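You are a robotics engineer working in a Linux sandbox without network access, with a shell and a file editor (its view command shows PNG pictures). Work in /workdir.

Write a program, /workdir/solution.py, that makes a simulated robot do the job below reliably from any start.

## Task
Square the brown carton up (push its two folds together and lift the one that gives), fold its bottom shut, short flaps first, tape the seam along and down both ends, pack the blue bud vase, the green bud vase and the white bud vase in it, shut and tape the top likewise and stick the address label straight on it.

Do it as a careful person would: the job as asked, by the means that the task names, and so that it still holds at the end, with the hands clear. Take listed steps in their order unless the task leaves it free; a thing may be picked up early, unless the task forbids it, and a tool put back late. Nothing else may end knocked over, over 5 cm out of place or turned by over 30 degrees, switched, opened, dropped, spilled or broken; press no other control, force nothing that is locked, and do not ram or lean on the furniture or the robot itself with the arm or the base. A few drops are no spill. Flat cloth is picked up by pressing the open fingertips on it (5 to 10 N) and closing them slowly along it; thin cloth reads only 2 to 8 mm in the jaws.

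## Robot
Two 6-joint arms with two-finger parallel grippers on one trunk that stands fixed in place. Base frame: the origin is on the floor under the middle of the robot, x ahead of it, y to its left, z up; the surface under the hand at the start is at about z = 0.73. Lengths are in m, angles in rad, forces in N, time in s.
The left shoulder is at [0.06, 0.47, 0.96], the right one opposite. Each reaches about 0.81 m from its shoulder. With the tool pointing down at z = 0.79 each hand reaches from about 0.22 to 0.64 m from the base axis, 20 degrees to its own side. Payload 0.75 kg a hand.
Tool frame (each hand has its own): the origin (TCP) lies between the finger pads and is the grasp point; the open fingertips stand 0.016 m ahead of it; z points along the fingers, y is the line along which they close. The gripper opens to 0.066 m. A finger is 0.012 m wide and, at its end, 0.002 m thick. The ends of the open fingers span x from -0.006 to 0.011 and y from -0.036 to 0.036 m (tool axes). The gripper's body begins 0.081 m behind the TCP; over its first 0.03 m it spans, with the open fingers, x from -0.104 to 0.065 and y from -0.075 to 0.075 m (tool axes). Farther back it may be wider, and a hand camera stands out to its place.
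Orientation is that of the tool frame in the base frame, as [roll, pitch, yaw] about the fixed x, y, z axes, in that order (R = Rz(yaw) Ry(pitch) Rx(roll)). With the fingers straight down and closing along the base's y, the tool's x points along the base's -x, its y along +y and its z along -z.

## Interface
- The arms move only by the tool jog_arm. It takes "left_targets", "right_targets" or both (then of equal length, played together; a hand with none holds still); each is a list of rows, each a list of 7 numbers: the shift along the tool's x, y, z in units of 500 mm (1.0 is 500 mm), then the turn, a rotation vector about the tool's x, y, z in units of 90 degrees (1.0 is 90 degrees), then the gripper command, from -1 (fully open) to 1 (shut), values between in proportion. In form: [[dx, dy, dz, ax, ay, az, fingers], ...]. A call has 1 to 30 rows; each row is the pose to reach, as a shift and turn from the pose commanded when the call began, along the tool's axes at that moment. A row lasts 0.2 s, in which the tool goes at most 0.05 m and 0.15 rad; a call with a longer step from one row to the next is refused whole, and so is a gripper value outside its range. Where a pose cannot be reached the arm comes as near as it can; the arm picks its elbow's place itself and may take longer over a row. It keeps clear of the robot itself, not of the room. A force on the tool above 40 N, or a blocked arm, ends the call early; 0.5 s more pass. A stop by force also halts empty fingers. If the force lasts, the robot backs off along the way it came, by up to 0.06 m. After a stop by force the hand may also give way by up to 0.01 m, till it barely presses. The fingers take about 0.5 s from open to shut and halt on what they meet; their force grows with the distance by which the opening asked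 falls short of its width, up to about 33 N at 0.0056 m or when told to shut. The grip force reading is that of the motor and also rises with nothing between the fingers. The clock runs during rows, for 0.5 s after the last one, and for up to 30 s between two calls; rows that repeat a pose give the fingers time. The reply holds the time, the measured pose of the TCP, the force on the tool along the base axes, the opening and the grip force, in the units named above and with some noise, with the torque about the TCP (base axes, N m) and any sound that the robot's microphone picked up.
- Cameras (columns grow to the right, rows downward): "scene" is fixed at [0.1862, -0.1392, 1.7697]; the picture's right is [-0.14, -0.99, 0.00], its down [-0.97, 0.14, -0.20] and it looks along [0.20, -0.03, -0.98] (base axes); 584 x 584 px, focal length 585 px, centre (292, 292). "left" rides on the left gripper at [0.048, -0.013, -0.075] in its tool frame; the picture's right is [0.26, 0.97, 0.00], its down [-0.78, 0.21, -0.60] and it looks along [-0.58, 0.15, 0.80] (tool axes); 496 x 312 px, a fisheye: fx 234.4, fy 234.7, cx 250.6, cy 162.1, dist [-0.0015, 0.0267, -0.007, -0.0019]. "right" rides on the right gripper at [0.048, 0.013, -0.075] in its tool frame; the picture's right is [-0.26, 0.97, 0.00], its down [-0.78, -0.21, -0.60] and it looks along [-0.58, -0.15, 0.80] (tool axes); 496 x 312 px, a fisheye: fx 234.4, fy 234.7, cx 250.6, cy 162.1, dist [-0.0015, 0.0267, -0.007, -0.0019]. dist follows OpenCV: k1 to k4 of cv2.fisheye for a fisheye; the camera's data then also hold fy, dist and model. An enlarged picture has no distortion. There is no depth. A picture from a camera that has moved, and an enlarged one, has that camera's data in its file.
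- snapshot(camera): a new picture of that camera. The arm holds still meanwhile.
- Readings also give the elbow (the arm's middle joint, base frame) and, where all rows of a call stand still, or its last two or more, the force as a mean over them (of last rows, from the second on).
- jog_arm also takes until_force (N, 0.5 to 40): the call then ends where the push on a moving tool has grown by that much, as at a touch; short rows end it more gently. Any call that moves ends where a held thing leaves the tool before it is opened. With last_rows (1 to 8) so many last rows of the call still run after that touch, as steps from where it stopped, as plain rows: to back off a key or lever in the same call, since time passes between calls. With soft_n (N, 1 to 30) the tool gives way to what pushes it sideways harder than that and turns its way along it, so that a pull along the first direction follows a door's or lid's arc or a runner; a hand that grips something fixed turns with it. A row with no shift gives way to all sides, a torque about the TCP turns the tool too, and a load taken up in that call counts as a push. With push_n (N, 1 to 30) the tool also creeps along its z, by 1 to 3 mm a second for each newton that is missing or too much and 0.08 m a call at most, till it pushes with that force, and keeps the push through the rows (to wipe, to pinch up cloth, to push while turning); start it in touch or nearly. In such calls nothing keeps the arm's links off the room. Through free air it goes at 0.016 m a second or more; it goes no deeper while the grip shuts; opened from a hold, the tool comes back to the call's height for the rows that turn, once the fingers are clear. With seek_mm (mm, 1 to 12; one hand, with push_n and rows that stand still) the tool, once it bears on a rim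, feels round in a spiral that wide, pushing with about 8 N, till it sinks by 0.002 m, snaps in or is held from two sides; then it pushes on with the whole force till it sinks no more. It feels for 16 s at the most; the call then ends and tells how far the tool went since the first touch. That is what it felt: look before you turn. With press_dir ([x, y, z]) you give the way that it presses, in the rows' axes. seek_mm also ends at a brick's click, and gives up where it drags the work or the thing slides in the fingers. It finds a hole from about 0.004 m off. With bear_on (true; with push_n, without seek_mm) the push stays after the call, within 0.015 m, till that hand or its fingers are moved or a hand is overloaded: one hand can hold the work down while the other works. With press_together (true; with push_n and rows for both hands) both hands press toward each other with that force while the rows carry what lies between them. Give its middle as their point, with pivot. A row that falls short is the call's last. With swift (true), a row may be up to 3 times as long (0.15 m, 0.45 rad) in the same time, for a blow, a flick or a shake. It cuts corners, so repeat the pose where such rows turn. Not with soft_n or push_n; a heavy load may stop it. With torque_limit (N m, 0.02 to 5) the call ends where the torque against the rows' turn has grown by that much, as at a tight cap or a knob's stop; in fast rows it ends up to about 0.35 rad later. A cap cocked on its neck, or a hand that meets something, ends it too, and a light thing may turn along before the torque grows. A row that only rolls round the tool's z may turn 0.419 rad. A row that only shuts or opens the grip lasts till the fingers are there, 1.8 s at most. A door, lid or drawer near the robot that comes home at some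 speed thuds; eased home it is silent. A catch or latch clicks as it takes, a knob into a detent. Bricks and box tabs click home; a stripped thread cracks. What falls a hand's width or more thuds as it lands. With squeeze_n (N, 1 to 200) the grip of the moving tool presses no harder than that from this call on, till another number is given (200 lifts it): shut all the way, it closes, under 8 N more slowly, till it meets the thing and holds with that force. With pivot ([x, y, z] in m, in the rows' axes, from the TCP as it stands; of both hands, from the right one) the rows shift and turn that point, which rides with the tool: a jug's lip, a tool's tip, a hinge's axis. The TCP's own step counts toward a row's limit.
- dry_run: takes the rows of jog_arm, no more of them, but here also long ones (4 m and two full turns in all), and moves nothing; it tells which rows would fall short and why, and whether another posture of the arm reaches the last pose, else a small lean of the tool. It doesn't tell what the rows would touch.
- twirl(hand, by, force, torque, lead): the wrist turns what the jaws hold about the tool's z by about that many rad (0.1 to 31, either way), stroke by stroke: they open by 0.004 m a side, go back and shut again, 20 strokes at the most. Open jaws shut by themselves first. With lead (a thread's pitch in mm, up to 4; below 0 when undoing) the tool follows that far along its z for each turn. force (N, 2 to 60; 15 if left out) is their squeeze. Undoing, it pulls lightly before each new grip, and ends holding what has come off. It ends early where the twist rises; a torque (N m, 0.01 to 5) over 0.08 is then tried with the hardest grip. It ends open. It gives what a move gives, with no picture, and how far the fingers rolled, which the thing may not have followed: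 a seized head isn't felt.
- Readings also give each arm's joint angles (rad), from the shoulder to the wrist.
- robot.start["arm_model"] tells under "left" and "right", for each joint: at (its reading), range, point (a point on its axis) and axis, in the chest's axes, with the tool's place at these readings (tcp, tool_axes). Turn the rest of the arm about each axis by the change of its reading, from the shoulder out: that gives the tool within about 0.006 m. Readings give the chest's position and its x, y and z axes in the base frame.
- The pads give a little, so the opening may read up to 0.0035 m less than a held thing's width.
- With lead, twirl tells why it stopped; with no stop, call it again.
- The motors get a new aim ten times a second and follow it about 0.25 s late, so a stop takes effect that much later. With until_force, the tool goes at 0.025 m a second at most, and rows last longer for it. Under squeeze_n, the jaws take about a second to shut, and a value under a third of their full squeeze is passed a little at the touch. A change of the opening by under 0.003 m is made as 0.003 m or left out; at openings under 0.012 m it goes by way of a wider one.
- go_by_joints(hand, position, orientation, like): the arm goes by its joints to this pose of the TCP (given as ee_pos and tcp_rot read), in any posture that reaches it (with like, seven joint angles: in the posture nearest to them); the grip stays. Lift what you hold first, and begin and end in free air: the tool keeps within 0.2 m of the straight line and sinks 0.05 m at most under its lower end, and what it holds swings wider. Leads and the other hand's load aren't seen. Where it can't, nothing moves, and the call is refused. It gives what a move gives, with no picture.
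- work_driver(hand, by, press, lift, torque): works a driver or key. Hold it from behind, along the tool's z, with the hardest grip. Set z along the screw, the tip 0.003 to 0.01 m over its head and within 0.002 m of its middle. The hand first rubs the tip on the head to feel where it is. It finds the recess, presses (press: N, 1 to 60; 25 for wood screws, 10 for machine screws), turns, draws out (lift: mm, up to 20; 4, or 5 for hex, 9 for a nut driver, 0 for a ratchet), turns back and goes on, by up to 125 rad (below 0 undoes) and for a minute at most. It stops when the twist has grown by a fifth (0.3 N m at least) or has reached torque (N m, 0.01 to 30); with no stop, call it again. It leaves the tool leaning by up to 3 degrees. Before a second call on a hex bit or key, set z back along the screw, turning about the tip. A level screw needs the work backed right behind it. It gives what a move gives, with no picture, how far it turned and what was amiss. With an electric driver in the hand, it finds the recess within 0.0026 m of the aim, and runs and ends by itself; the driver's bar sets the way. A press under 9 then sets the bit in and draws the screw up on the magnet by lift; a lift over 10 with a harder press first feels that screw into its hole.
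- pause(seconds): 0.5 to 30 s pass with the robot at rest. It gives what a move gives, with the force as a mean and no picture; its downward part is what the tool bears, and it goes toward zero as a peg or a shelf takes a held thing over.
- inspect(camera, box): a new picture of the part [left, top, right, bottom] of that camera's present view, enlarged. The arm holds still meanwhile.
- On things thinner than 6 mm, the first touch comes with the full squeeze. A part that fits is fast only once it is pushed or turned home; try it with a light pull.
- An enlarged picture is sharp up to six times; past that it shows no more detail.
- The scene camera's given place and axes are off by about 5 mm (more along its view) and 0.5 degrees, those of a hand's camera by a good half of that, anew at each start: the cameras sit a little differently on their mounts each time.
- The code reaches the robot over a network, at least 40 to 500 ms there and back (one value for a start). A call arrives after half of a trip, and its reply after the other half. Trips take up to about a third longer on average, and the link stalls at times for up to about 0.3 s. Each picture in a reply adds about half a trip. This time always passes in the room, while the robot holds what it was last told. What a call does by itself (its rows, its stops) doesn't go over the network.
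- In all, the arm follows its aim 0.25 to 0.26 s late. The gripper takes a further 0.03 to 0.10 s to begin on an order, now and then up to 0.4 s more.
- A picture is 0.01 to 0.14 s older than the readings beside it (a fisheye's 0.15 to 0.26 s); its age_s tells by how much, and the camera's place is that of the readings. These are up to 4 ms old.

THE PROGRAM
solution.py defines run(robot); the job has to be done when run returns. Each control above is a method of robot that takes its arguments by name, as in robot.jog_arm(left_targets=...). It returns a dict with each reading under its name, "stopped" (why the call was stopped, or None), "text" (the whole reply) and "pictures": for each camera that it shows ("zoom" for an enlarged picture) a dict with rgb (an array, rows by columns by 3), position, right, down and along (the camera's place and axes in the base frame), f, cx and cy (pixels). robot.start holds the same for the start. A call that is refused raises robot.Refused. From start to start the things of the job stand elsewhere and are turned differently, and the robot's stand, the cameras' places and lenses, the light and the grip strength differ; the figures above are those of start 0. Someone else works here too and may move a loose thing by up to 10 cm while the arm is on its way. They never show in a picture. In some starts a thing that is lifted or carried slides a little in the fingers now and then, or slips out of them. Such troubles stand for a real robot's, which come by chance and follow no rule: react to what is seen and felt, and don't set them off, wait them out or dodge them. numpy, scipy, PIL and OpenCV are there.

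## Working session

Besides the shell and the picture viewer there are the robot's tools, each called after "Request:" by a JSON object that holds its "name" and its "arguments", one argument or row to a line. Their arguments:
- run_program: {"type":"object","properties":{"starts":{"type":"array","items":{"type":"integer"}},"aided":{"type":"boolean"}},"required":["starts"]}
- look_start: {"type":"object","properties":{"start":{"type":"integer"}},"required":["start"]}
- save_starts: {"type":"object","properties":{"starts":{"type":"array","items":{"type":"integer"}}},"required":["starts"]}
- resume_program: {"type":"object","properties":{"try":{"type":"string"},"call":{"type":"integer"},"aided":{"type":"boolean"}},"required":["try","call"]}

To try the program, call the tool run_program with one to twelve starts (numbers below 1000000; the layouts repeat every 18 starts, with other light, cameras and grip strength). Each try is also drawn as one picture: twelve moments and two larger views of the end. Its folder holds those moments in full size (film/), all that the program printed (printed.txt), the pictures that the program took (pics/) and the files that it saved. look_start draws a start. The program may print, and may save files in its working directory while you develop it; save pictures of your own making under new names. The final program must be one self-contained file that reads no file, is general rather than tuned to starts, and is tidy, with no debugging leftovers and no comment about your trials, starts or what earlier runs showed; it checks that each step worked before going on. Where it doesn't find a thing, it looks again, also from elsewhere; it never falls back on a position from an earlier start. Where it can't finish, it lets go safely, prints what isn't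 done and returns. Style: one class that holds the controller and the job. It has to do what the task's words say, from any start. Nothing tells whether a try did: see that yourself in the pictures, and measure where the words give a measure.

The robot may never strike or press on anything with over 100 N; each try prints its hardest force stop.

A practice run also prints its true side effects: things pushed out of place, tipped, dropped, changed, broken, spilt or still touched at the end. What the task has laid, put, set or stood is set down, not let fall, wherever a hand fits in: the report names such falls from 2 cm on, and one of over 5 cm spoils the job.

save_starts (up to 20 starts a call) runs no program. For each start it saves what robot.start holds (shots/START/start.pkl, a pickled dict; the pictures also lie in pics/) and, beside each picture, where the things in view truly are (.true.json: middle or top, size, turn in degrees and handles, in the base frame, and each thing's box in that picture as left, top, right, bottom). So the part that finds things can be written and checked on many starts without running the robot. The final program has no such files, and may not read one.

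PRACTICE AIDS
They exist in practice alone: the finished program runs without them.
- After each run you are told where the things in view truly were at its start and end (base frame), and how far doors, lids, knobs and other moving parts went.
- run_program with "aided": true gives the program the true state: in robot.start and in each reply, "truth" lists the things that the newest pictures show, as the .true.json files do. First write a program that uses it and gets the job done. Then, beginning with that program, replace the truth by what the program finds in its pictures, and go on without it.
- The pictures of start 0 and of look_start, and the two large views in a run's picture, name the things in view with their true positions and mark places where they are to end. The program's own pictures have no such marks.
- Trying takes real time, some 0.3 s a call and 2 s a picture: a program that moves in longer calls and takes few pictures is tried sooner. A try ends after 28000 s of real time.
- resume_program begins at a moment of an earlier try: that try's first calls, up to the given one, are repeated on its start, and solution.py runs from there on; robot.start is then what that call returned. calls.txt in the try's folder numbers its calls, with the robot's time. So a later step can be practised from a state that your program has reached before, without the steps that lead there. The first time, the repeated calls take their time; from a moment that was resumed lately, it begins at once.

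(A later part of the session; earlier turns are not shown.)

```bash
cd /workdir/src; cat 5_moves.py
```

```text
# ---------------------------------------------------------------- the room, and hand poses for the steps

TABLE_BLOCK = (pose([0.6, 0, TABLE - 0.1]), np.array([0.45, 1.5, 0.1]))
EASEL = (pose([0.736, 0, 0.837], spin(1, 29 * DEG)), np.array([0.05, 1.5, 0.15]))
# The robot's platform and the arms' feet, with the distance that it keeps from them.
BODY = [(pose([-0.03, 0, 0.7]), np.array([0.218, 0.62, 0.116])),
        (pose([0.06, 0.47, 0.87]), np.array([0.075, 0.075, 0.1])),
        (pose([0.06, -0.47, 0.87]), np.array([0.075, 0.075, 0.1]))]
PARK = {side: postures(side, pose(SHOULDER[side] + 0.25 * toward(SIGN[side] * 1.1) + 0.04 * Z,
                                  tool(SIGN[side] * 1.1, 90)))[0] for side in SIDES}


def viewpoints(side, target, distance, pitches):
    """Easy postures in which a hand's camera has a point in the free upper part of its picture, from farther if need be."""
    found = []
    for stretch, drop in ((1, 0), (1.15, 7), (1.3, 15), (1.45, 22)):
        sight = MOUNT[side] + stretch * distance * unit([-0.36, -0.09 * SIGN[side], 0.93])
        for turn, pitch, roll in itertools.product(range(-60, 61, 20), pitches, range(-135, 181, 45)):
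            R = tool(bearing(target - SHOULDER[side]) + turn * DEG, pitch - drop, roll)
            found += [q for q in postures(side, pose(target - R @ sight, R))[:1] if ease(q) > 0.15 and abs(q[3]) < 1.7]
        if len(found) > 30:
            break
    return np.array(found).reshape(-1, 6)


def spare(points, blocks):
    return min(block_distance(block, points).min() for block in blocks)


def leeway(side, poses, opening, blocks):
    """How much an arm has to spare along poses, among the blocks and in its joints (a radian counts as 0.1 m)."""
    qs = easiest(side, poses)
    if qs is None:
        return -1.0
    return min(0.1 * ease(qs), room(side, qs, blocks, hand_points(side, opening)).min())


def best_of(candidates, margins):
    """The candidate whose least margin is the greatest, and that margin."""
    best = (None, -np.inf)
    for candidate in candidates:
        least = np.inf
        for margin in margins(candidate):
            least = min(least, margin)
            if least <= best[1]:
                break
        else:
            best = (candidate, least)
    return best


# Squaring. The floor frame lies on the table under the lower long wall; x runs from the left fold to the right one.

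def floor_frame(place):
    skew = place[3] if len(place) > 3 else FLAT_SKEW
    return level(*(place[:2] - HALF_W * np.cos(skew) * toward(place[2])[:2]), TABLE, place[2])


def skewed(place, skew):
    """The place (x, y, yaw, skew) that a lying carton has when it is opened so far."""
    return np.array([*apply(floor_frame(place), HALF_W * np.cos(skew) * X)[:2], place[2], skew])


def backstop(roll, u, height, pitch=56):
    """The shut left hand behind the left fold."""
    return tip_at([u, 0, height], tool(0, pitch, roll), 0.002)


def backstop_way(G, roll):
    return [G @ backstop(roll, *spot) for spot in ((-0.112, 0.1), (-0.115, 0), (-0.1, 0), (-0.106, 0.011, 46), (-0.125, 0.1))]


def lifter(u, height, pitch=72):
    """The open right hand with its lower fingertip at the right fold."""
    return tip_at([u, 0, height], tool(np.pi, pitch, 90), 0.002, -WIDE / 2)


def raising(degrees, pitch=72):
    """The right hand on the arc that the right fold takes as the carton opens."""
    radius = 2 * HALF_W - np.interp(degrees, [2, 20], [0, 0.001])
    height = np.interp(degrees, [2, 20], [0.005, CARD]) + radius * np.sin(degrees * DEG)
    return lifter(0.0985 + radius * np.cos(degrees * DEG), height, pitch)


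def bending(degrees, gap=0.0):
    """Past square the fold would bite the finger in it, so the other finger goes on, on the upper wall."""
    spot = [0.033 + 2 * HALF_W * np.cos(degrees * DEG), 0, 2 * CARD + 2 * HALF_W * np.sin(degrees * DEG) + gap]
    return tip_at(spot, tool(np.pi, 96, 90), 0.002, WIDE / 2)


def raising_push(degrees):
    """The push on that fold: against the creases, and along the wall so that the carton neither tips nor slides off."""
    c, s = np.cos(degrees * DEG), np.sin(degrees * DEG)
    across = np.interp(degrees, [2, 25, 70, 128, 135], [0, 3, 5, 6, 8])
    along = np.interp(degrees, [2, 6, 25, 45, 75, 88, 100, 120], [9, 16, 15, 11, 7, 22, 22, 9])
    return across * np.array([-s, 0, c]) - along * np.array([c, 0, s])


def holding(roll, degrees):
    """The left hand's pose and push while the carton opens; it leans back to keep clear of the rising wall."""
    part = np.interp(degrees, [50, 90], [0, 1])
    return (backstop(roll, -0.1015 - 0.003 * part, 0.002 + 0.009 * part, 56 - 10 * part), np.array([4, 0, -1]))


def dragging(place, height):
    """The open right hand upright on the flat carton."""
    return level(*place[:2], TABLE, place[2]) @ tip_at([0.025, 0, height], tool(np.pi / 2, 90))


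def dragging_way(place, site):
    """That hand's poses and pushes. The carton turns with it only while it slides, so it also runs in small circles."""
    parts = np.linspace(0, 1, 13 + int(abs(site[2] - place[2]) / (1.3 * DEG)))[:, None]
    phase = np.arange(len(parts))[:, None] * np.pi / 4
    radius = min(0.007, 0.05 * abs(site[2] - place[2])) * np.minimum(1, np.minimum(phase, phase[::-1]) / np.pi)
    places = place + np.minimum(1.15 * parts, 1) * (site - place) + radius * (np.cos(phase) * X + np.sin(phase) * Y)
    pulls = 2.5 * unit(np.diff(places, axis=0) * [1, 1, 0])
    return [(dragging(spot, 0.0095), pull - 6 * Z) for spot, pull in zip(places[1:], pulls)]


def pushing_way(board, turn, distance, pitch, roll):
    """The open right hand's poses to slide the board along one of its axes: down before it (three), along, and away."""
    way = toward(board[2] + turn * np.pi / 2)
    edge, R = [*board[:2], TABLE + 0.009] - way * BOARD_HALF[turn % 2], tool(bearing(way), pitch, roll)
    spots = ((-0.02, 0.07), (-0.015, 0.02), (-0.012, 0), (distance, 0), (distance - 0.01, 0.003), (-0.005, 0.09))
    return [tip_at(edge + way * along + up * Z, R, 0.007 if roll else -0.001) for along, up in spots]


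def plan_push(flat, board, distance, fixed, vases):
    """The best way (turn, pitch, roll) to slide the board so far to the left, and the margin that squaring then has."""
    def margins(push):
        poses = pushing_way(board, push[0], distance, *push[1:])
        yield 0.015 - 0.0001 * abs(push[1] - 58) - 0.00001 * push[2]
        yield leeway('right', poses, WIDE, fixed)
        yield leeway('right', poses[:3], WIDE, vases)

    best = (None, -np.inf)
    for turn in range(4):
        slide = distance * toward(board[2] + turn * np.pi / 2)
        slid = [(shifted(T, slide), half) for T, half in board_blocks(board) + vases]
        if slide[1] > 0.4 * distance and spare(apply(slid[0][0], BOARD_POINTS), fixed) > 0.005:
            push, margin = best_of(itertools.product([turn], (58, 50, 65, 72), (0, 180)), margins)
            if margin > 0.002:
                best = max(best, (push, plan_squaring(flat, fixed + slid)[1]), key=lambda pair: pair[1])
    return best


def pinching(hinge, heading, pitch, roll=-90, skew=0):
    """The right hand on a long flap that points toward it. Askew, the hand turns in its pads' plane."""
    R = tool(heading, pitch, roll)
    return tip_at(hinge - R[:, 2] * 0.022, R @ spin(1, skew * DEG), 0)


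def standing_way(tube, frame, roll, skew, pitch):
    """That hand's poses on the way to the lying carton's upper flap (four), till the carton stands in a frame, and away."""
    hinge = apply(lying(*tube), [HALF_W * np.cos(tube[3]), HALF_W * np.sin(tube[3]) + CARD / 2, LONG_H])
    end = apply(frame, [0, -HALF_W - CARD / 2, LONG_H - 0.0005])
    heading, turned, top = tube[2] + np.pi / 2, bearing(-frame[:3, 1]), max(end[2], 0.86) + 0.073
    back = 0.05 * toward(heading)
    spots = [(hinge + offset, heading, pitch) for offset in (0.06 * Z - back, -0.008 * Z - back, -0.008 * Z, 0 * Z)]
    spots += [([*hinge[:2], top], heading, 70), ([*end[:2], top], turned, 97), (end, turned, 95), (end + 0.09 * Z, turned, 85)]
    return [pinching(*spot, roll, skew) for spot in spots]


OPENING_POSES = [lifter(0.255, 0), *map(raising, (20, 45, 70, 90)), *map(bending, (90, 112, 135))]
FLAT_POINTS = grid(np.linspace(-0.165, 0.165, 12), np.linspace(-0.114, 0.114, 9), [0.006])
BOARD_POINTS = grid(*[np.linspace(-1, 1, 11)] * 2, [0]) * BOARD_HALF
LEANING_POINTS = grid(np.linspace(0, 0.13, 8), np.linspace(-0.114, 0.114, 11), [0]) @ spin(1, 136 * DEG) + [-0.103, 0, 0]


def squaring_margins(place, site, blocks):
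    """Yields the margins (m) that dragging the flat carton from its place to a site and squaring it there would have."""
    G = floor_frame(site)
    yield 0.03 - 0.01 * norm(site[:2] - place[:2]) - 0.002 * abs(site[2] - place[2])
    flat = apply(level(*site[:2], TABLE, site[2]), FLAT_POINTS)
    yield min(flat[:, 0].min() - 0.2, apply(G, [[-0.115, 0, 0], [0.25, 0, 0]])[:, 0].min() - 0.28)
    yield spare(np.vstack([flat, apply(G, LEANING_POINTS)]), blocks)
    yield max(leeway('left', backstop_way(G, roll), 0, blocks) for roll in (-90, 90))
    yield leeway('right', [G @ T for T in OPENING_POSES], WIDE, blocks)
    hinge, heading = apply(G, [0, -LONG_H, 0.135]), site[2] + np.pi / 2
    yield leeway('right', [pinching(hinge - toward(heading) * back, heading, 30) for back in (0.05, 0)], WIDE, blocks)
    way = [spare(apply(level(*p[:2], TABLE, p[2]), FLAT_POINTS), blocks) for p in np.linspace(place, site, 6)]
    yield min(way) if min(way) < way[0] - 0.002 else np.inf


def best_site(ranges, favourite, margins):
    """The site (x, y, yaw) with the best margins, on a grid and then on a finer one round its best."""
    sites = grid(*ranges)
    site, _ = best_of(sites[np.argsort(norm((sites - favourite) * [1, 1, 0.1]))], margins)
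    return best_of(site + grid(*[np.array([0, -1, 1, -2, 2]) * (values[1] - values[0]) / 3 for values in ranges]), margins)


def plan_squaring(place, blocks):
    ranges = np.arange(0.34, 0.48, 0.018), np.arange(-0.36, -0.15, 0.018), np.arange(-105, -49, 9) * DEG
    return best_site(ranges, [0.39, -0.28, -1.35], lambda site: squaring_margins(place, site, blocks))




# Flaps, tape and turning over; all in the frame of the standing carton. A waypoint is a pose and a push.

NEAR, FRONT, FAR, BACK = range(4)
STRADDLE, TWO_TIPS, CLAMP = 0.034, 0.05, 7
WORK_SITE = np.array([0.4, -0.19, 147 * DEG])


def on_flap(flap, degrees, radius, gap):
    """A spot over a flap's outer face, and the push there that bends the flap so far."""
    out, c, s = toward(flap * np.pi / 2), np.cos(degrees * DEG), np.sin(degrees * DEG)
    half, height, width = (HALF_W, LONG_H, 1) if flap % 2 else (HALF_L, SHORT_H, 0.45)
    face, moment = out * c + Z * s, width * np.interp(degrees, [-30, 0, 25, 90, 135], [-0.22, 0, 0.21, 0.35, 0.45])
    spot = out * (half + CARD / 2) + Z * height + (Z * c - out * s) * radius + face * (CARD / 2 + gap)
    return spot, -face * moment / radius


def spreading(side, degrees):
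    """A half open hand astride a long flap, its inner finger on the flap."""
    flap, R = (BACK, tool(np.pi, 45)) if side == 'left' else (FRONT, tool(0, 70))
    spot, push = on_flap(flap, degrees, 0.047, -CARD)
    return tip_at(spot + 0.03 * X, R, y=-STRADDLE / 2), push * (degrees < 0)


def folding_short(side, degrees, gap=0.0):
    flap, R = (NEAR, tool(np.pi, 40)) if side == 'left' else (FAR, tool(0, np.interp(degrees, [0, 90], [62, 85]), 90))
    spot, push = on_flap(flap, degrees, 0.045, gap + 0.0025)
    return tip_at(spot, R), push


def tucking(flap, x, depth, force=0, opening=0.052):
    """The right hand upright astride an end wall, its inner fingertip on the short flap so far from the middle."""
    return tip_at(toward(flap * np.pi / 2) * (x + opening / 2) + [0, -0.002, SHORT_H - depth], tool(0, 90, 90)), -Z * force


def folding_long(side, degrees, gap=0.0):
    flap, R = (BACK, tool(135 * DEG, 40)) if side == 'left' else (FRONT, tool(-90 * DEG, 33))
    spot, push = on_flap(flap, degrees, 0.05, gap + 0.003)
    return tip_at(spot + 0.02 * X, R), push


def holding_down(opening, roll, force, gap=0.0):
    """The left hand with one fingertip on the shut back flap; opened and rolled level, the other is on the front flap."""
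    return tip_at([0.02, -0.017, LONG_H + CARD / 2 + gap], tool(135 * DEG, 40, roll), 0.007, opening / 2), -Z * force


def holding_aside(y, gap=0.0, down=0, along=0):
    """The left hand with both fingertips on the back flap, lying low so that the tape gun can pass."""
    return tip_at([0.03, y, LONG_H + CARD / 2 + gap], tool(120 * DEG, 30), 0.007), along * X - down * Z


def clamping(side, y, z, gap=0.0, force=0):
    """A shut hand on an end wall."""
    R = tool(-192 * DEG, 48) if side == 'left' else tool(-28 * DEG, 48)
    return tip_at([-SIGN[side] * (HALF_L + CARD + gap), y, z], R, -0.001), SIGN[side] * force * X


def laid(site):
    """The place of a carton that has been laid on its back wall from a site."""
    return np.array([*apply(standing(site, False), -0.032 * Y)[:2], site[2] - np.pi, np.pi / 2])


def towing_way(box, site, upright, flap, roll, skew):
    """A hand's poses to pinch an upright long flap, to draw the carton by it to a site, and away."""
    hinge = toward(flap * np.pi / 2) * (HALF_W + CARD / 2) + LONG_H * Z
    hand = pinching(hinge, flap * np.pi / 2, 90 - box[4 + flap] / DEG, roll, skew)
    way = [standing(place, upright) @ hand for place in np.linspace(box[:3], site, 6)]
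    return [raised(way[0], 0.06), *way, raised(way[-1], 0.06)]


GUN_GRASP, GUN_OPENING = pose([-0.185, 0.0335, -0.009], tool(0, 51, 180)), 0.053
GUN_POINTS = np.vstack([drum(GUN_HUB, (0.055, -0.028), (0.055, 0.028))[::2], grid((0.012, -0.03), (-0.012, 0.03), (-0.028, 0.028)),
                        grid((-0.2, -0.25, -0.3), (0.022, 0.045), (-0.015, 0.015))])
# Where the roller's axis is when it touches an end wall or the top.
ROLLER_OUT, ROLLER_UP = HALF_L + CARD + 0.012, CARD / 2 + 0.012
# The heights at which to try sticking the tape on an end wall: for its end, and just under the edge.
LEG_STARTS, LEG_TOPS = (-0.039, -0.038, -0.037, -0.033, -0.028, -0.024), (-0.012, -0.012, -0.015, -0.009, -0.012)
LEG_MIDDLES, LEG_ENDS = (-0.03, -0.032, -0.028, -0.03), (-0.042, -0.04, -0.042, -0.04)


def gun_at(x, height, degrees, y=0.0):
    """The upright gun, its roller so high above the long hinges and its handle so far above the way ahead."""
    nose = -np.cos(degrees * DEG) * X - np.sin(degrees * DEG) * Z
    return pose([x, y, LONG_H + height], np.column_stack([nose, np.cross(Y, nose), Y]))


TAPE_WAY = [gun_at(-0.135, 0.05, 100, 0.06), gun_at(-0.14, LEG_ENDS[0], 122), gun_at(-0.1, 0.014, 85), gun_at(-0.04, 0.014, 85),
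            gun_at(0.02, 0.014, 83), gun_at(0.06, 0.014, 70), gun_at(0.1, 0.014, 55), gun_at(0.14, LEG_ENDS[0], 28)]
CARTON_ROOM = np.vstack([grid(np.linspace(-0.105, 0.105, 7), (-half, half), [height - LONG_H])
                         for half, height in ((0.07, 0.004), (0.08, 0.04), (0.1, 0.075))])
WORK_POSES = {'left': [[spreading('left', 18), spreading('left', -28)],
                       [folding_short('left', 0, 0.03), folding_short('left', 95)],
                       [folding_long('left', -10, 0.02), folding_long('left', 90), holding_down(TWO_TIPS, 0, 0), holding_aside(-0.028)],
                       [clamping('left', 0, 0.08, 0.03), clamping('left', 0, 0.02, 0.025), clamping('left', 0, 0.02)]],
              'right': [[folding_short('right', 0, 0.03), tucking(FAR, 0.07, -0.05), tucking(NEAR, 0.07, 0.035)],
                        [folding_long('right', -10, 0.02), folding_long('right', 90)],
                        [clamping('right', 0, 0.08, 0.03), clamping('right', 0, 0.02, 0.025), clamping('right', 0, 0.02)]]}


def work_margins(site, blocks, edge):
    """Yields the margins (m) that the work on the standing carton would have at a site, with the table's edge at x = edge."""
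    frames = [standing(site, upright) for upright in (True, False)]
    yield 0.03 - 0.03 * norm(site[:2] - WORK_SITE[:2]) - 0.005 * abs(site[2] - WORK_SITE[2])
    yield apply(frames[0], [HALF_L, HALF_W, 0])[0] - edge + 0.03
    yield spare(apply(frames[0], CARTON_ROOM), blocks)
    for side in SIDES:
        for k, way in enumerate(WORK_POSES[side], 1):
            for frame in frames[:1] if k == len(WORK_POSES[side]) else frames:
                yield leeway(side, carry(frame, way), STRADDLE, blocks)


def plan_work(blocks, edge):
    ranges = np.arange(0.37, 0.45, 0.015), np.arange(-0.26, -0.15, 0.015), np.arange(130, 165, 6) * DEG
    return best_site(ranges, WORK_SITE, lambda site: work_margins(site, blocks, edge))


# Vases. A vase's frame lies in its foot, x toward the heading of the hand that holds it.

NECK_OPENING = 0.046
VASE_POINTS = drum(0 * Z, (VASE_RADIUS, 0), (VASE_RADIUS, 0.03))[::2]
# Where the vases go: close round the middle, so that the short flaps can be bent down past them. With each: the hand's
# heading and pitches, for its camera to stay inside the flaps, and the side from which the vase is slid into place.
SLOTS = [((-0.021, 0.034), 90, (80, 72, 64), (0.004, -0.007)), ((-0.021, -0.034), -90, (80, 72, 64), (0.004, 0.004)),
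         ((0.024, 0.002), -90, (89,), (0.014, 0))]


def on_neck(pitch, back=0.0):
    R = tool(0, pitch)
    return pose(0.0635 * Z - R @ [0.002, 0, 0.008 + back], R)


def vase_frame(foot, heading):
    return level(*foot, heading)


def best_hold(side, foot, pitches, blocks):
    """The heading and pitch with which a hand best takes or leaves a vase, and the margin that it has."""
    def margins(hold):
        yield 0.03 - 0.004 * abs(wrap(hold[0] - ahead)) - 0.0004 * (pitches[0] - hold[1])
        way = [on_neck(hold[1], 0.06), on_neck(hold[1]), raised(on_neck(hold[1]), 0.035)]
        yield leeway(side, carry(vase_frame(foot, hold[0]), way), NECK_OPENING, blocks)

    ahead = bearing(foot - SHOULDER[side])
    return best_of([(ahead + turn * DEG, pitch) for pitch in pitches for turn in (0, 20, -20, 45, -45, 80, -80)], margins)


def packing_way(slot, skew):
    """The vase's frames in the carton's frame, from above the flaps down into its slot."""
    (x, y), heading, _, (dx, dy) = slot
    floor, turn = CARD - LONG_H, spin(2, (heading + skew) * DEG)
    lean = -np.sign(x) * np.interp(abs(x + dx), [0.02, 0.04], [4, 10]) * DEG
    return [pose([x + dx, y + dy, floor + up], spin(1, lean) @ turn) for up in (0.185, 0.105, 0.05, 0.009)] + [
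        pose([x, y, floor + 0.0015], spin(1, -np.sign(x) * 4 * DEG) @ turn)]


def plan_relay(foot, pitch, pitches, board, edge, blocks):
    """A free spot on the board or the table where the left hand can set a vase down for the right one."""
    def margins(spot):
        yield 0.03 - 0.02 * abs(spot[0] - 0.36) - 0.02 * abs(spot[1])
        inside = -block_distance((board[0], BOARD_HALF + Z), spot)
        yield (inside - 0.012) if inside > 0 else min(-inside - 0.02, spot[0] - edge - 0.02)
        yield spare(spot + 0.02 * Z + VASE_POINTS, blocks) - 0.005
        yield best_hold('right', spot, pitches, blocks)[1]
        yield best_hold('left', spot, (pitch,), blocks)[1]

    spots = grid(np.arange(0.3, 0.48, 0.015), np.arange(-0.12, 0.1, 0.015), [TABLE])
    spots[block_distance(board, spots + 0.005 * Z) < 0, 2] = BOARD_TOP
    return best_of(spots[np.argsort(norm(spots[:, :2] - [0.36, 0]))], margins)


# The label. Its frame lies in its middle, x toward the end that the left hand does not hold.

LABEL_PLACE = level(0, -0.032, LONG_H + CARD / 2, np.pi)
LABEL_OPENING = 0.022


def on_label(skew, pitch, lean, back=0.0, up=0.0):
    """The left hand on the label's end, while the rest leans on the other end. Askew, the hand turns in its pads' plane."""
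    tip = spin(1, lean * DEG) @ (-0.068 * X) + spin(1, pitch * DEG) @ (-0.022 * X) + [LABEL_HALF[0] - back, 0, up]
    return tip_at(tip, tool(0, pitch, -90) @ spin(1, skew * DEG))


def peeling_way(skew):
    return [on_label(skew, 28, *spot) for spot in ((0, 0.042, -0.007), (0, 0.002, -0.007), (0,), (20,), (35,), (35, 0.01, 0.03))]


def sticking_way(skew, pitch):
    return [on_label(skew, pitch, *spot) for spot in ((pitch + 7, 0, 0.03), (pitch + 7,), (25,), (12,), (0,), (0, 0.03, 0.014))]


def pressing(x, y, gap=0.0, force=0):
    """The shut right hand on the label."""
    return tip_at([x, y, gap], tool(150 * DEG, 66), -0.001), -Z * force
```

```bash
cd /workdir/src; sed -n 1,330p 8_stages.py
```

```text
    # ------------------------------------------------------------ squaring the carton

    def survey(self):
        self.measure_flat(6)
        self.find_vases(COLOURS)
        self.find_label()
        self.park('left')
        self.find_gun()
        self.blocks.pop('unknown', None)
        self.board_home = self.board[:2]
        self.edge = min(np.vstack(flat_shape(self.tube[:3]) + board_shape(self.board))[:, 0].min(), 0.295)

    def make_room(self):
        """Where the vases crowd the carton, slides their board a little to the left; never out of its place."""
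        def left_to_go():
            return BOARD_SLIDE - norm(self.board[:2] - self.board_home)

        flat = skewed(self.tube, FLAT_SKEW)[:3]
        margin = plan_squaring(flat, self.obstacles(['carton']))[1]
        if left_to_go() < 0.01 or margin > 0.018:
            return
        vases = [block for colour in COLOURS for block in self.blocks[colour]]
        push, gained = plan_push(flat, self.board, left_to_go(), self.obstacles(('carton', 'board', *COLOURS)), vases)
        self.note('room', margin, push, gained)  # dev
        allowance = 0.01
        for _ in range(2 if gained > margin + 0.002 else 0):
            way = pushing_way(self.board, push[0], left_to_go() - allowance, *push[1:])
            heading = self.board[2]
            self.reach('right', way, WIDE)
            self.settle(0.015, right=way[1])
            self.settle(0.01, right=way[2])
            self.glide(0.005, right=way[3])
            self.glide(0.01, right=way[4:])
            self.park('right')
            self.find_vases(COLOURS)
            self.park('left')
            self.board[2] = heading + wrap(2 * (self.board[2] - heading)) / 2
            self.note('slid', self.board[:2] - self.board_home, (self.board[2] - heading) / DEG)  # dev
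            if left_to_go() < 0.005 or abs(self.board[2] - heading) > 15 * DEG:
                return
            allowance = max(allowance - left_to_go(), -0.005)

    def drag_flat(self):
        """Slides the flat carton to where both hands have room to square it."""
        for tries in range(6):
            flat, blocks = skewed(self.tube, FLAT_SKEW)[:3], self.obstacles(['carton'])
            site, margin = plan_squaring(flat, blocks)
            self.note('margin', min(squaring_margins(flat, flat, blocks)), margin)  # dev
            if min(squaring_margins(flat, flat, blocks)) > min(margin - 0.003 - 0.0015 * tries, 0.015):
                return
            top = 2 * HALF_W * np.sin(self.tube[3])
            self.reach('right', [dragging(flat, top + 0.065), dragging(flat, 0), dragging(site, 0)], WIDE)
            self.settle(0.015, right=dragging(flat, top + 0.03))
            if self.lies_still():
                self.settle(0.01, right=dragging(flat, top + 0.015))
                self.glide(0.004, right=[dragging(flat, 0.0095), (dragging(flat, 0.0095), -6 * Z)])
                self.glide(0.009, right=dragging_way(flat, site))
                self.glide(0.01, right=[dragging(site, 0.0095), dragging(site, top + 0.06)])
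                self.note_tube(skewed(site, self.tube[3]))
            self.measure_tube()
            self.note('dragged', flat * [1000, 1000, 1 / DEG], site * [1000, 1000, 1 / DEG], (self.tube[:3] - site) * [1000, 1000, 1 / DEG])  # dev
        raise Trouble('the flat carton could not be brought within reach')

    def open_carton(self):
        """Pushes the two folds together, lifts the right one and bends the carton past square, since it springs back."""
        G, skew, blocks = floor_frame(self.tube), min(self.tube[3] / DEG, 86), self.obstacles(['carton'])
        roll = max((-90, 90), key=lambda each: leeway('left', backstop_way(G, each), 0, blocks))
        left, right = G, G

        def hands(stop, lift):
            return dict(left=left @ backstop(roll, *stop), right=right @ lifter(*lift))

        def arc(*span):
            angles = np.maximum(np.linspace(*span), skew)
            return dict(left=carry(left, [holding(roll, a) for a in angles]),
                        right=carry(right, [(raising(a), raising_push(a)) for a in angles]))

        def tips():
            return tip_of(self.at('left'), 0.002), tip_of(self.at('right'), 0.002, -WIDE / 2)

        self.reach('left', backstop_way(G, roll), 0)
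        self.reach('right', [G @ T for T in [lifter(0.242, 0.1)] + OPENING_POSES], WIDE)
        self.settle(0.015, **hands((-0.112, 0.04), (0.242, 0.04)))
        if not self.lies_still():
            raise Trouble('the flat carton has been moved')
        self.settle(0.015, **hands((-0.112, 0.015), (0.242, 0.015)))
        self.glide(0.005, **hands((-0.112, -0.004), (0.242, -0.001)))
        left, right = (level(*G[:2, 3], tip[2], self.tube[2]) for tip in tips())
        u, _, height = tip_of(raising(skew), 0.002, -WIDE / 2)
        self.settle(0.01, **hands((-0.115, 0.03), (u + 0.027, height + 0.02)))
        self.settle(0.005, **hands((-0.113, 0.015), (u + 0.022, height + 0.01)))
        self.settle(0.004, **hands((-0.109, 0.0035), (u + 0.012, height + 0.001)))
        self.glide(0.004, **hands((-0.1015, 0.002), (u, height)))
        self.note('touch', apply(inverse(left), tips()[0]), apply(inverse(right), tips()[1]))  # dev
        self.lifted = True
        self.glide(0.004, **arc(2, 2, 1))
        self.glide(0.006, **arc(4, 36, 9))
        self.note('36', apply(inverse(left), tips()[0]), apply(inverse(right), tips()[1]), norm(np.subtract(*tips())))  # dev
        if skew < 30 and abs(norm(np.subtract(*tips())) - 0.315) > 0.009:
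            self.glide(0.006, **arc(32, 2, 6))
            self.glide(0.01, **hands((-0.112, 0.004), (0.242, 0.01)))
            raise Trouble('the fold did not give')
        self.glide(0.01, **arc(42, 90, 11))
        self.note_tube(skewed(self.tube, np.pi / 2))
        self.glide(right=carry(right, [(T, raising_push(90)) for T in (raising(90, 87), bending(90))]))
        self.glide(0.02, left=[left @ backstop(roll, *spot) for spot in ((-0.113, 0.035, 46), (-0.13, 0.11, 50), (-0.26, 0.17))])
        self.glide(0.01, right=carry(right, [(bending(a), raising_push(a)) for a in range(95, 136, 5)]))
        self.wait(25)
        self.glide(0.01, right=[(right @ bending(a), -Z * (a - 85) / 6) for a in range(130, 89, -5)] + [right @ bending(90, 0.05)])

    def pinch_flap(self, side):
        self.fingers(side, 0)
        self.note('pinch', self.opening[side])  # dev
        if not 0.0012 < self.opening[side] < 0.01:
            self.fingers(side, WIDE)
            raise Trouble('the flap is not in the fingers')

    def stand_carton(self):
        """Takes the lying carton by the upper flap on the robot's side and stands it on its other end."""
        def merit(hold):
            way = standing_way(self.tube, standing(self.site, self.upright), *hold)
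            return (min(leeway('right', filled(way), 0, self.obstacles(['carton'])), 0.025) - 0.0002 * abs(hold[1])
                    + min(leeway('right', way[:4], WIDE, self.blocks['robot']), 0.036) - 0.0004 * hold[2])

        hold = max(itertools.product((-90, 90), (0, 10, -10, 18, -18), (30, 38)), key=merit)
        self.note('hold', hold)  # dev
        way = standing_way(self.tube, standing(self.site, self.upright), *hold)
        self.reach('right', way, WIDE)
        if not self.lies_still():
            raise Trouble('the lying carton has been moved')
        self.settle(right=way[1])
        self.glide(0.012, right=way[2:4])
        self.pinch_flap('right')
        self.glide(0.02, right=way[4:7])
        self.fingers('right', 0.033)
        self.note_box(self.site, 0, 0)
        self.glide(right=way[7])

    # ------------------------------------------------------------ shutting the flaps

    def bring(self, waypoints, opening=0):
        """Brings both hands to the start of their ways in the carton's frame, coming from above. Gives that frame."""
        frame = standing(self.box, self.upright)
        for side, way in waypoints.items():
            self.reach(side, [above(side, frame @ split(way[0])[0], 0.06)] + carry(frame, way), opening)
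        self.settle(0.02, **{side: above(side, frame @ split(way[0])[0], 0.03) for side, way in waypoints.items()})
        frame = self.follow_box()
        self.settle(0.01, **{side: carry(frame, [split(way[0])[0]]) for side, way in waypoints.items()})
        return frame

    def both(self, frame, step, waypoint, *spans):
        """Glides both hands through a waypoint function's values for each of the arguments in spans."""
        self.glide(step, **{side: carry(frame, [waypoint(side, *np.atleast_1d(each)) for each in spans]) for side in SIDES})

    def lift_off(self, *sides, height=0.07):
        self.glide(**{side: shifted(self.goal(side), height * Z) for side in sides or SIDES})

    def spread_flaps(self):
        """Bends the long flaps outward, since the short ones cannot pass them where they lean in."""
        leans = {'left': self.box[4 + BACK] / DEG, 'right': self.box[4 + FRONT] / DEG}
        frame = self.bring({side: [spreading(side, leans[side] + 18), spreading(side, -28)] for side in SIDES}, STRADDLE)
        self.glide(0.006, **{side: carry(frame, [spreading(side, leans[side])]) for side in SIDES})
        self.both(frame, 0.006, spreading, -14, -28)
        self.rep('spread')  # dev
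        self.wait(6)
        self.both(frame, 0.008, spreading, -14, 9)
        self.lift_off()
        self.note_box(self.box, 0, -7)

    def tuck(self, frame, flap):
        """Bends a short flap far down with one finger; the other one, outside the wall, keeps the carton from sliding."""
        self.glide(grips={'right': 0.052}, right=carry(frame, [tucking(flap, 0.07, -0.055, 0, 0.052)]))
        self.settle(0.01, right=carry(frame, [tucking(flap, 0.067, -0.035, 0, 0.052)]))
        self.glide(0.006, right=carry(frame, [tucking(flap, 0.066, 0, 3, 0.052), tucking(flap, 0.066, 0.008, 5, 0.052)]))
        self.glide(0.005, {'right': 0.04}, right=carry(frame, [tucking(flap, 0.066, 0.033, 7, 0.04)]))
        self.rep('tuck')  # dev
        self.wait(20)
        self.glide(0.006, {'right': 0.06}, right=carry(frame, [tucking(flap, 0.054, 0.012, 2, 0.06)]))
        self.glide(0.015, right=carry(frame, [tucking(flap, 0.054, -0.055, 0, 0.06)]))

    def fold_short_flaps(self):
        """Folds both short flaps in together, then bends each far down, so that it springs back only to level."""
        frame = self.bring({side: WORK_POSES[side][side == 'left'] for side in SIDES})
        self.both(frame, 0.008, folding_short, *np.linspace(0, 103, 12))
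        self.rep('short')  # dev
        self.wait(4)
        self.glide(0.01, right=carry(frame, [folding_short('right', a)[0] for a in (85, 70, 55, 40)]))
        self.tuck(frame, FAR)
        self.glide(0.01, left=carry(frame, [folding_short('left', a)[0] for a in (85, 70, 55, 40)]))
        self.glide(left=shifted(self.goal('left'), frame[:3, :3] @ [0.1, -0.03, 0.05]))
        self.tuck(self.follow_box([70, self.box[4 + FRONT] / DEG, 86, self.box[4 + BACK] / DEG]), NEAR)
        self.lift_off('right')
        self.note_box(self.box, 88, -5)

    def fold_long_flaps(self):
        """Folds both long flaps in together and leaves the left hand holding them down."""
        start = min(self.box[4 + FRONT], self.box[4 + BACK], 0) / DEG
        frame = self.bring({side: [folding_long(side, start, 0.015), folding_long(side, 90)] for side in SIDES})
        self.both(frame, 0.008, folding_long, *np.linspace(start, 90, 11))
        self.rep('long')  # dev
        self.wait(6)
        self.glide(left=carry(frame, [holding_down(0, 0, 8), holding_down(0, -10, 8)]))
        self.glide(0.004, {'left': TWO_TIPS}, left=carry(frame, [holding_down(TWO_TIPS, -10, 8)]))
        self.glide(left=carry(frame, [holding_down(TWO_TIPS, 0, 10)]))
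        self.rep('two')  # dev
        self.glide(left=carry(frame, [holding_down(TWO_TIPS, 0, 18)]), right=carry(frame, [folding_long('right', 90)[0]]))
        self.glide(right=shifted(self.goal('right'), frame[:3, :3] @ [0, 0.05, 0.07]))
        self.rep('held')  # dev
        self.note_box(self.box, 90, 90)

    # ------------------------------------------------------------ taping

    def hold_gun(self, grasp):
        self.hold('right', 'gun', 0.4, [-0.11, 0.04, 0], GUN_POINTS, grasp)

    @property
    def grasp(self):
        return self.load['right'].grasp

    def gun_way(self, place, grasp):
        """Postures from above the lying gun down to its handle. The hand may come a little askew, for its wrist's sake."""
        ways = []
        for skew in np.array([0, 4, -4, 8, -8]) * DEG:
            T = level(*place[:2], GUN_Z, place[2]) @ grasp
            T[:3, :3] = spin(2, skew) @ T[:3, :3]
            qs = easiest('right', [raised(T, height) for height in (0.12, 0.08, 0.04, 0)])
            ways += [] if qs is None else [(min(ease(qs), 0.1) - 0.2 * abs(skew), qs)]
        if not ways:
            raise Trouble('the tape gun is out of reach')
        return max(ways, key=lambda way: way[0])[1]

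    def take_gun(self):
        for _ in range(3):
            self.find_gun()
            qs = self.gun_way(self.gun, GUN_GRASP)
            self.travel('right', qs[0], GUN_OPENING)
            self.note('gun q', qs[0], qs[-1], ease(qs))  # dev
            self.settle(0.02, right=forward('right', qs[2]))
            gun, share, hits = refine(self.true(self.snapshot('right')), 'red', gun_shape, self.gun, [0.005, 0.005, 0.03], (0.008, 0.004))
            self.note('gun near', (gun - self.gun) * [1000, 1000, 1 / DEG], share, hits)  # dev
            if share > 0.5 and hits > 8:
                break
            self.glide(right=forward('right', qs[0]))
        else:
            raise Trouble('the tape gun does not keep still')
        self.settle(0.01, right=forward('right', qs[3]))
        self.fingers('right', 0)
        self.note('handle', self.opening['right'], self.robot.last['right_grasp_force'])  # dev
        self.hold_gun(GUN_GRASP)
        self.gun_home = self.gun if self.gun_home is None else self.gun_home
        self.glide(0.012, right=forward('right', qs[0]))
        self.measure_grasp()

    def put_gun(self):
        """Lays the gun back. Where it has tipped in the fingers, its nose lands first and the table tips it back."""
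        qs = self.gun_way(self.gun_home, pose(self.grasp[:3, 3], GUN_GRASP[:3, :3]))
        high, near, _, down = forward('right', qs)
        self.travel('right', qs[0])
        self.settle(0.02, right=near)
        self.glide(0.005, right=[down, (down, -3 * Z)])
        self.rep('laid')  # dev
        self.let_go('right', GUN_OPENING)
        self.gun, self.gun_home, self.blocks['gun'] = self.gun_home, None, gun_blocks(self.gun_home)
        self.glide(right=high)

    def measure_grasp(self):
        """Finds with the hand's camera how the gun sits in the fingers."""
        view, hand, within = self.true(self.snapshot('right')), self.at('right'), inverse(self.grasp)
        slip, share, _ = refine(view, 'red', lambda p: placed(hand @ twist(p) @ within, GUN_RED), np.zeros(6),
                                [0.01, 0.002, 0.01, 0.04, 0.2, 0.12], (0.02, 0.012, 0.006, 0.003))
        self.note('slip', slip[:3] * 1000, slip[3:] / DEG, share)  # dev
        if share < 0.5 or not 0.017 < self.opening['right'] < 0.028:
            raise Trouble('the tape gun is not in the fingers as it should be')
        self.hold_gun(self.grasp @ inverse(twist(slip)))

    def run_gun(self, step, *spots):
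        """Leads the roller through spots: x, height and the handle's angle, then the push along the seam and down."""
        frame, self.heard = standing(self.box, self.upright), []
        waypoints = [(gun_at(*spot[:3]) @ self.grasp, np.array([spot[3], 0, -spot[4]]) if spot[3:] else NO_PUSH) for spot in spots]
        self.glide(step, right=carry(frame, waypoints))
        self.note('gun', np.array(spots[-1]), (inverse(frame) @ self.at('right') @ inverse(self.grasp))[:3, 3] - LONG_H * Z, self.heard)  # dev
        return ' '.join(self.heard)

    def dab(self, end, degrees, heights):
        """Dabs the roller on an end wall, harder at each of the heights, till the roll is heard to unwind.

        It does so briskly, as the gun would yield in the fingers to a slow push. Gives what was heard."""
        for k, height in enumerate(heights):
            clear = (end * (ROLLER_OUT + 0.024), height, degrees)
            self.run_gun(0.012, clear)
            pressed = (end * (ROLLER_OUT - min(0.004 + 0.003 * k, 0.014)), height, degrees, -end * 4.5, 0)
            heard = self.run_gun(0.045, pressed, pressed, clear)
            self.measure_grasp()
            if 'rip' in heard:
                return heard
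        return ''

    def start_tape(self):
        """Sticks the tape's end on the far wall and takes the roller up over the edge.

        Where the end has caught too low and the tape snaps on its way up, it is torn off and started higher."""
        clear = -ROLLER_OUT - 0.024
        self.glide(left=(self.goal('left'), -23 * Z))
        for higher in (0, 0.003, 0.008):
            self.run_gun(0.02, (clear, 0, 115))
            if not self.dab(-1, 120, np.add(LEG_STARTS, higher)):
                raise Trouble('the tape did not stick to the wall')
            if 'snap' not in self.dab(-1, 124, LEG_TOPS):
                break
            self.run_gun(0.012, (clear - 0.02, 0.075, 105))
        self.glide(left=(self.goal('left'), -18 * Z))
        self.run_gun(0.008, (clear + 0.008, ROLLER_UP + 0.013, 110), (-0.09, ROLLER_UP + 0.011, 88), (-0.09, ROLLER_UP + 0.003, 85))

    def roll_tape(self, height, stretch):
        """Rolls lightly along the top and presses at each place, which also tells how high the top is. Gives that height."""
        for x, degrees in stretch:
            for force in (6, 8, 10):
                heard = self.run_gun(0.008, (x, height, degrees, 2, 3), (x, height, degrees, (6 - force) / np.tan(degrees * DEG), force))
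                roller = inverse(standing(self.box, self.upright)) @ self.at('right') @ inverse(self.grasp)
                height = np.clip(roller[2, 3] - LONG_H + 0.0005, ROLLER_UP - 0.009, ROLLER_UP + 0.009)
                heard += self.run_gun(0.008, (x, height, degrees, 2, 3))
                if 'snap' in heard:
                    raise Trouble('the tape has torn')
                if 'rip' in heard:
                    break
        return height

    def end_tape(self):
        """Sticks the tape down the near wall and tears it off."""
        self.dab(1, 23, LEG_TOPS)
```

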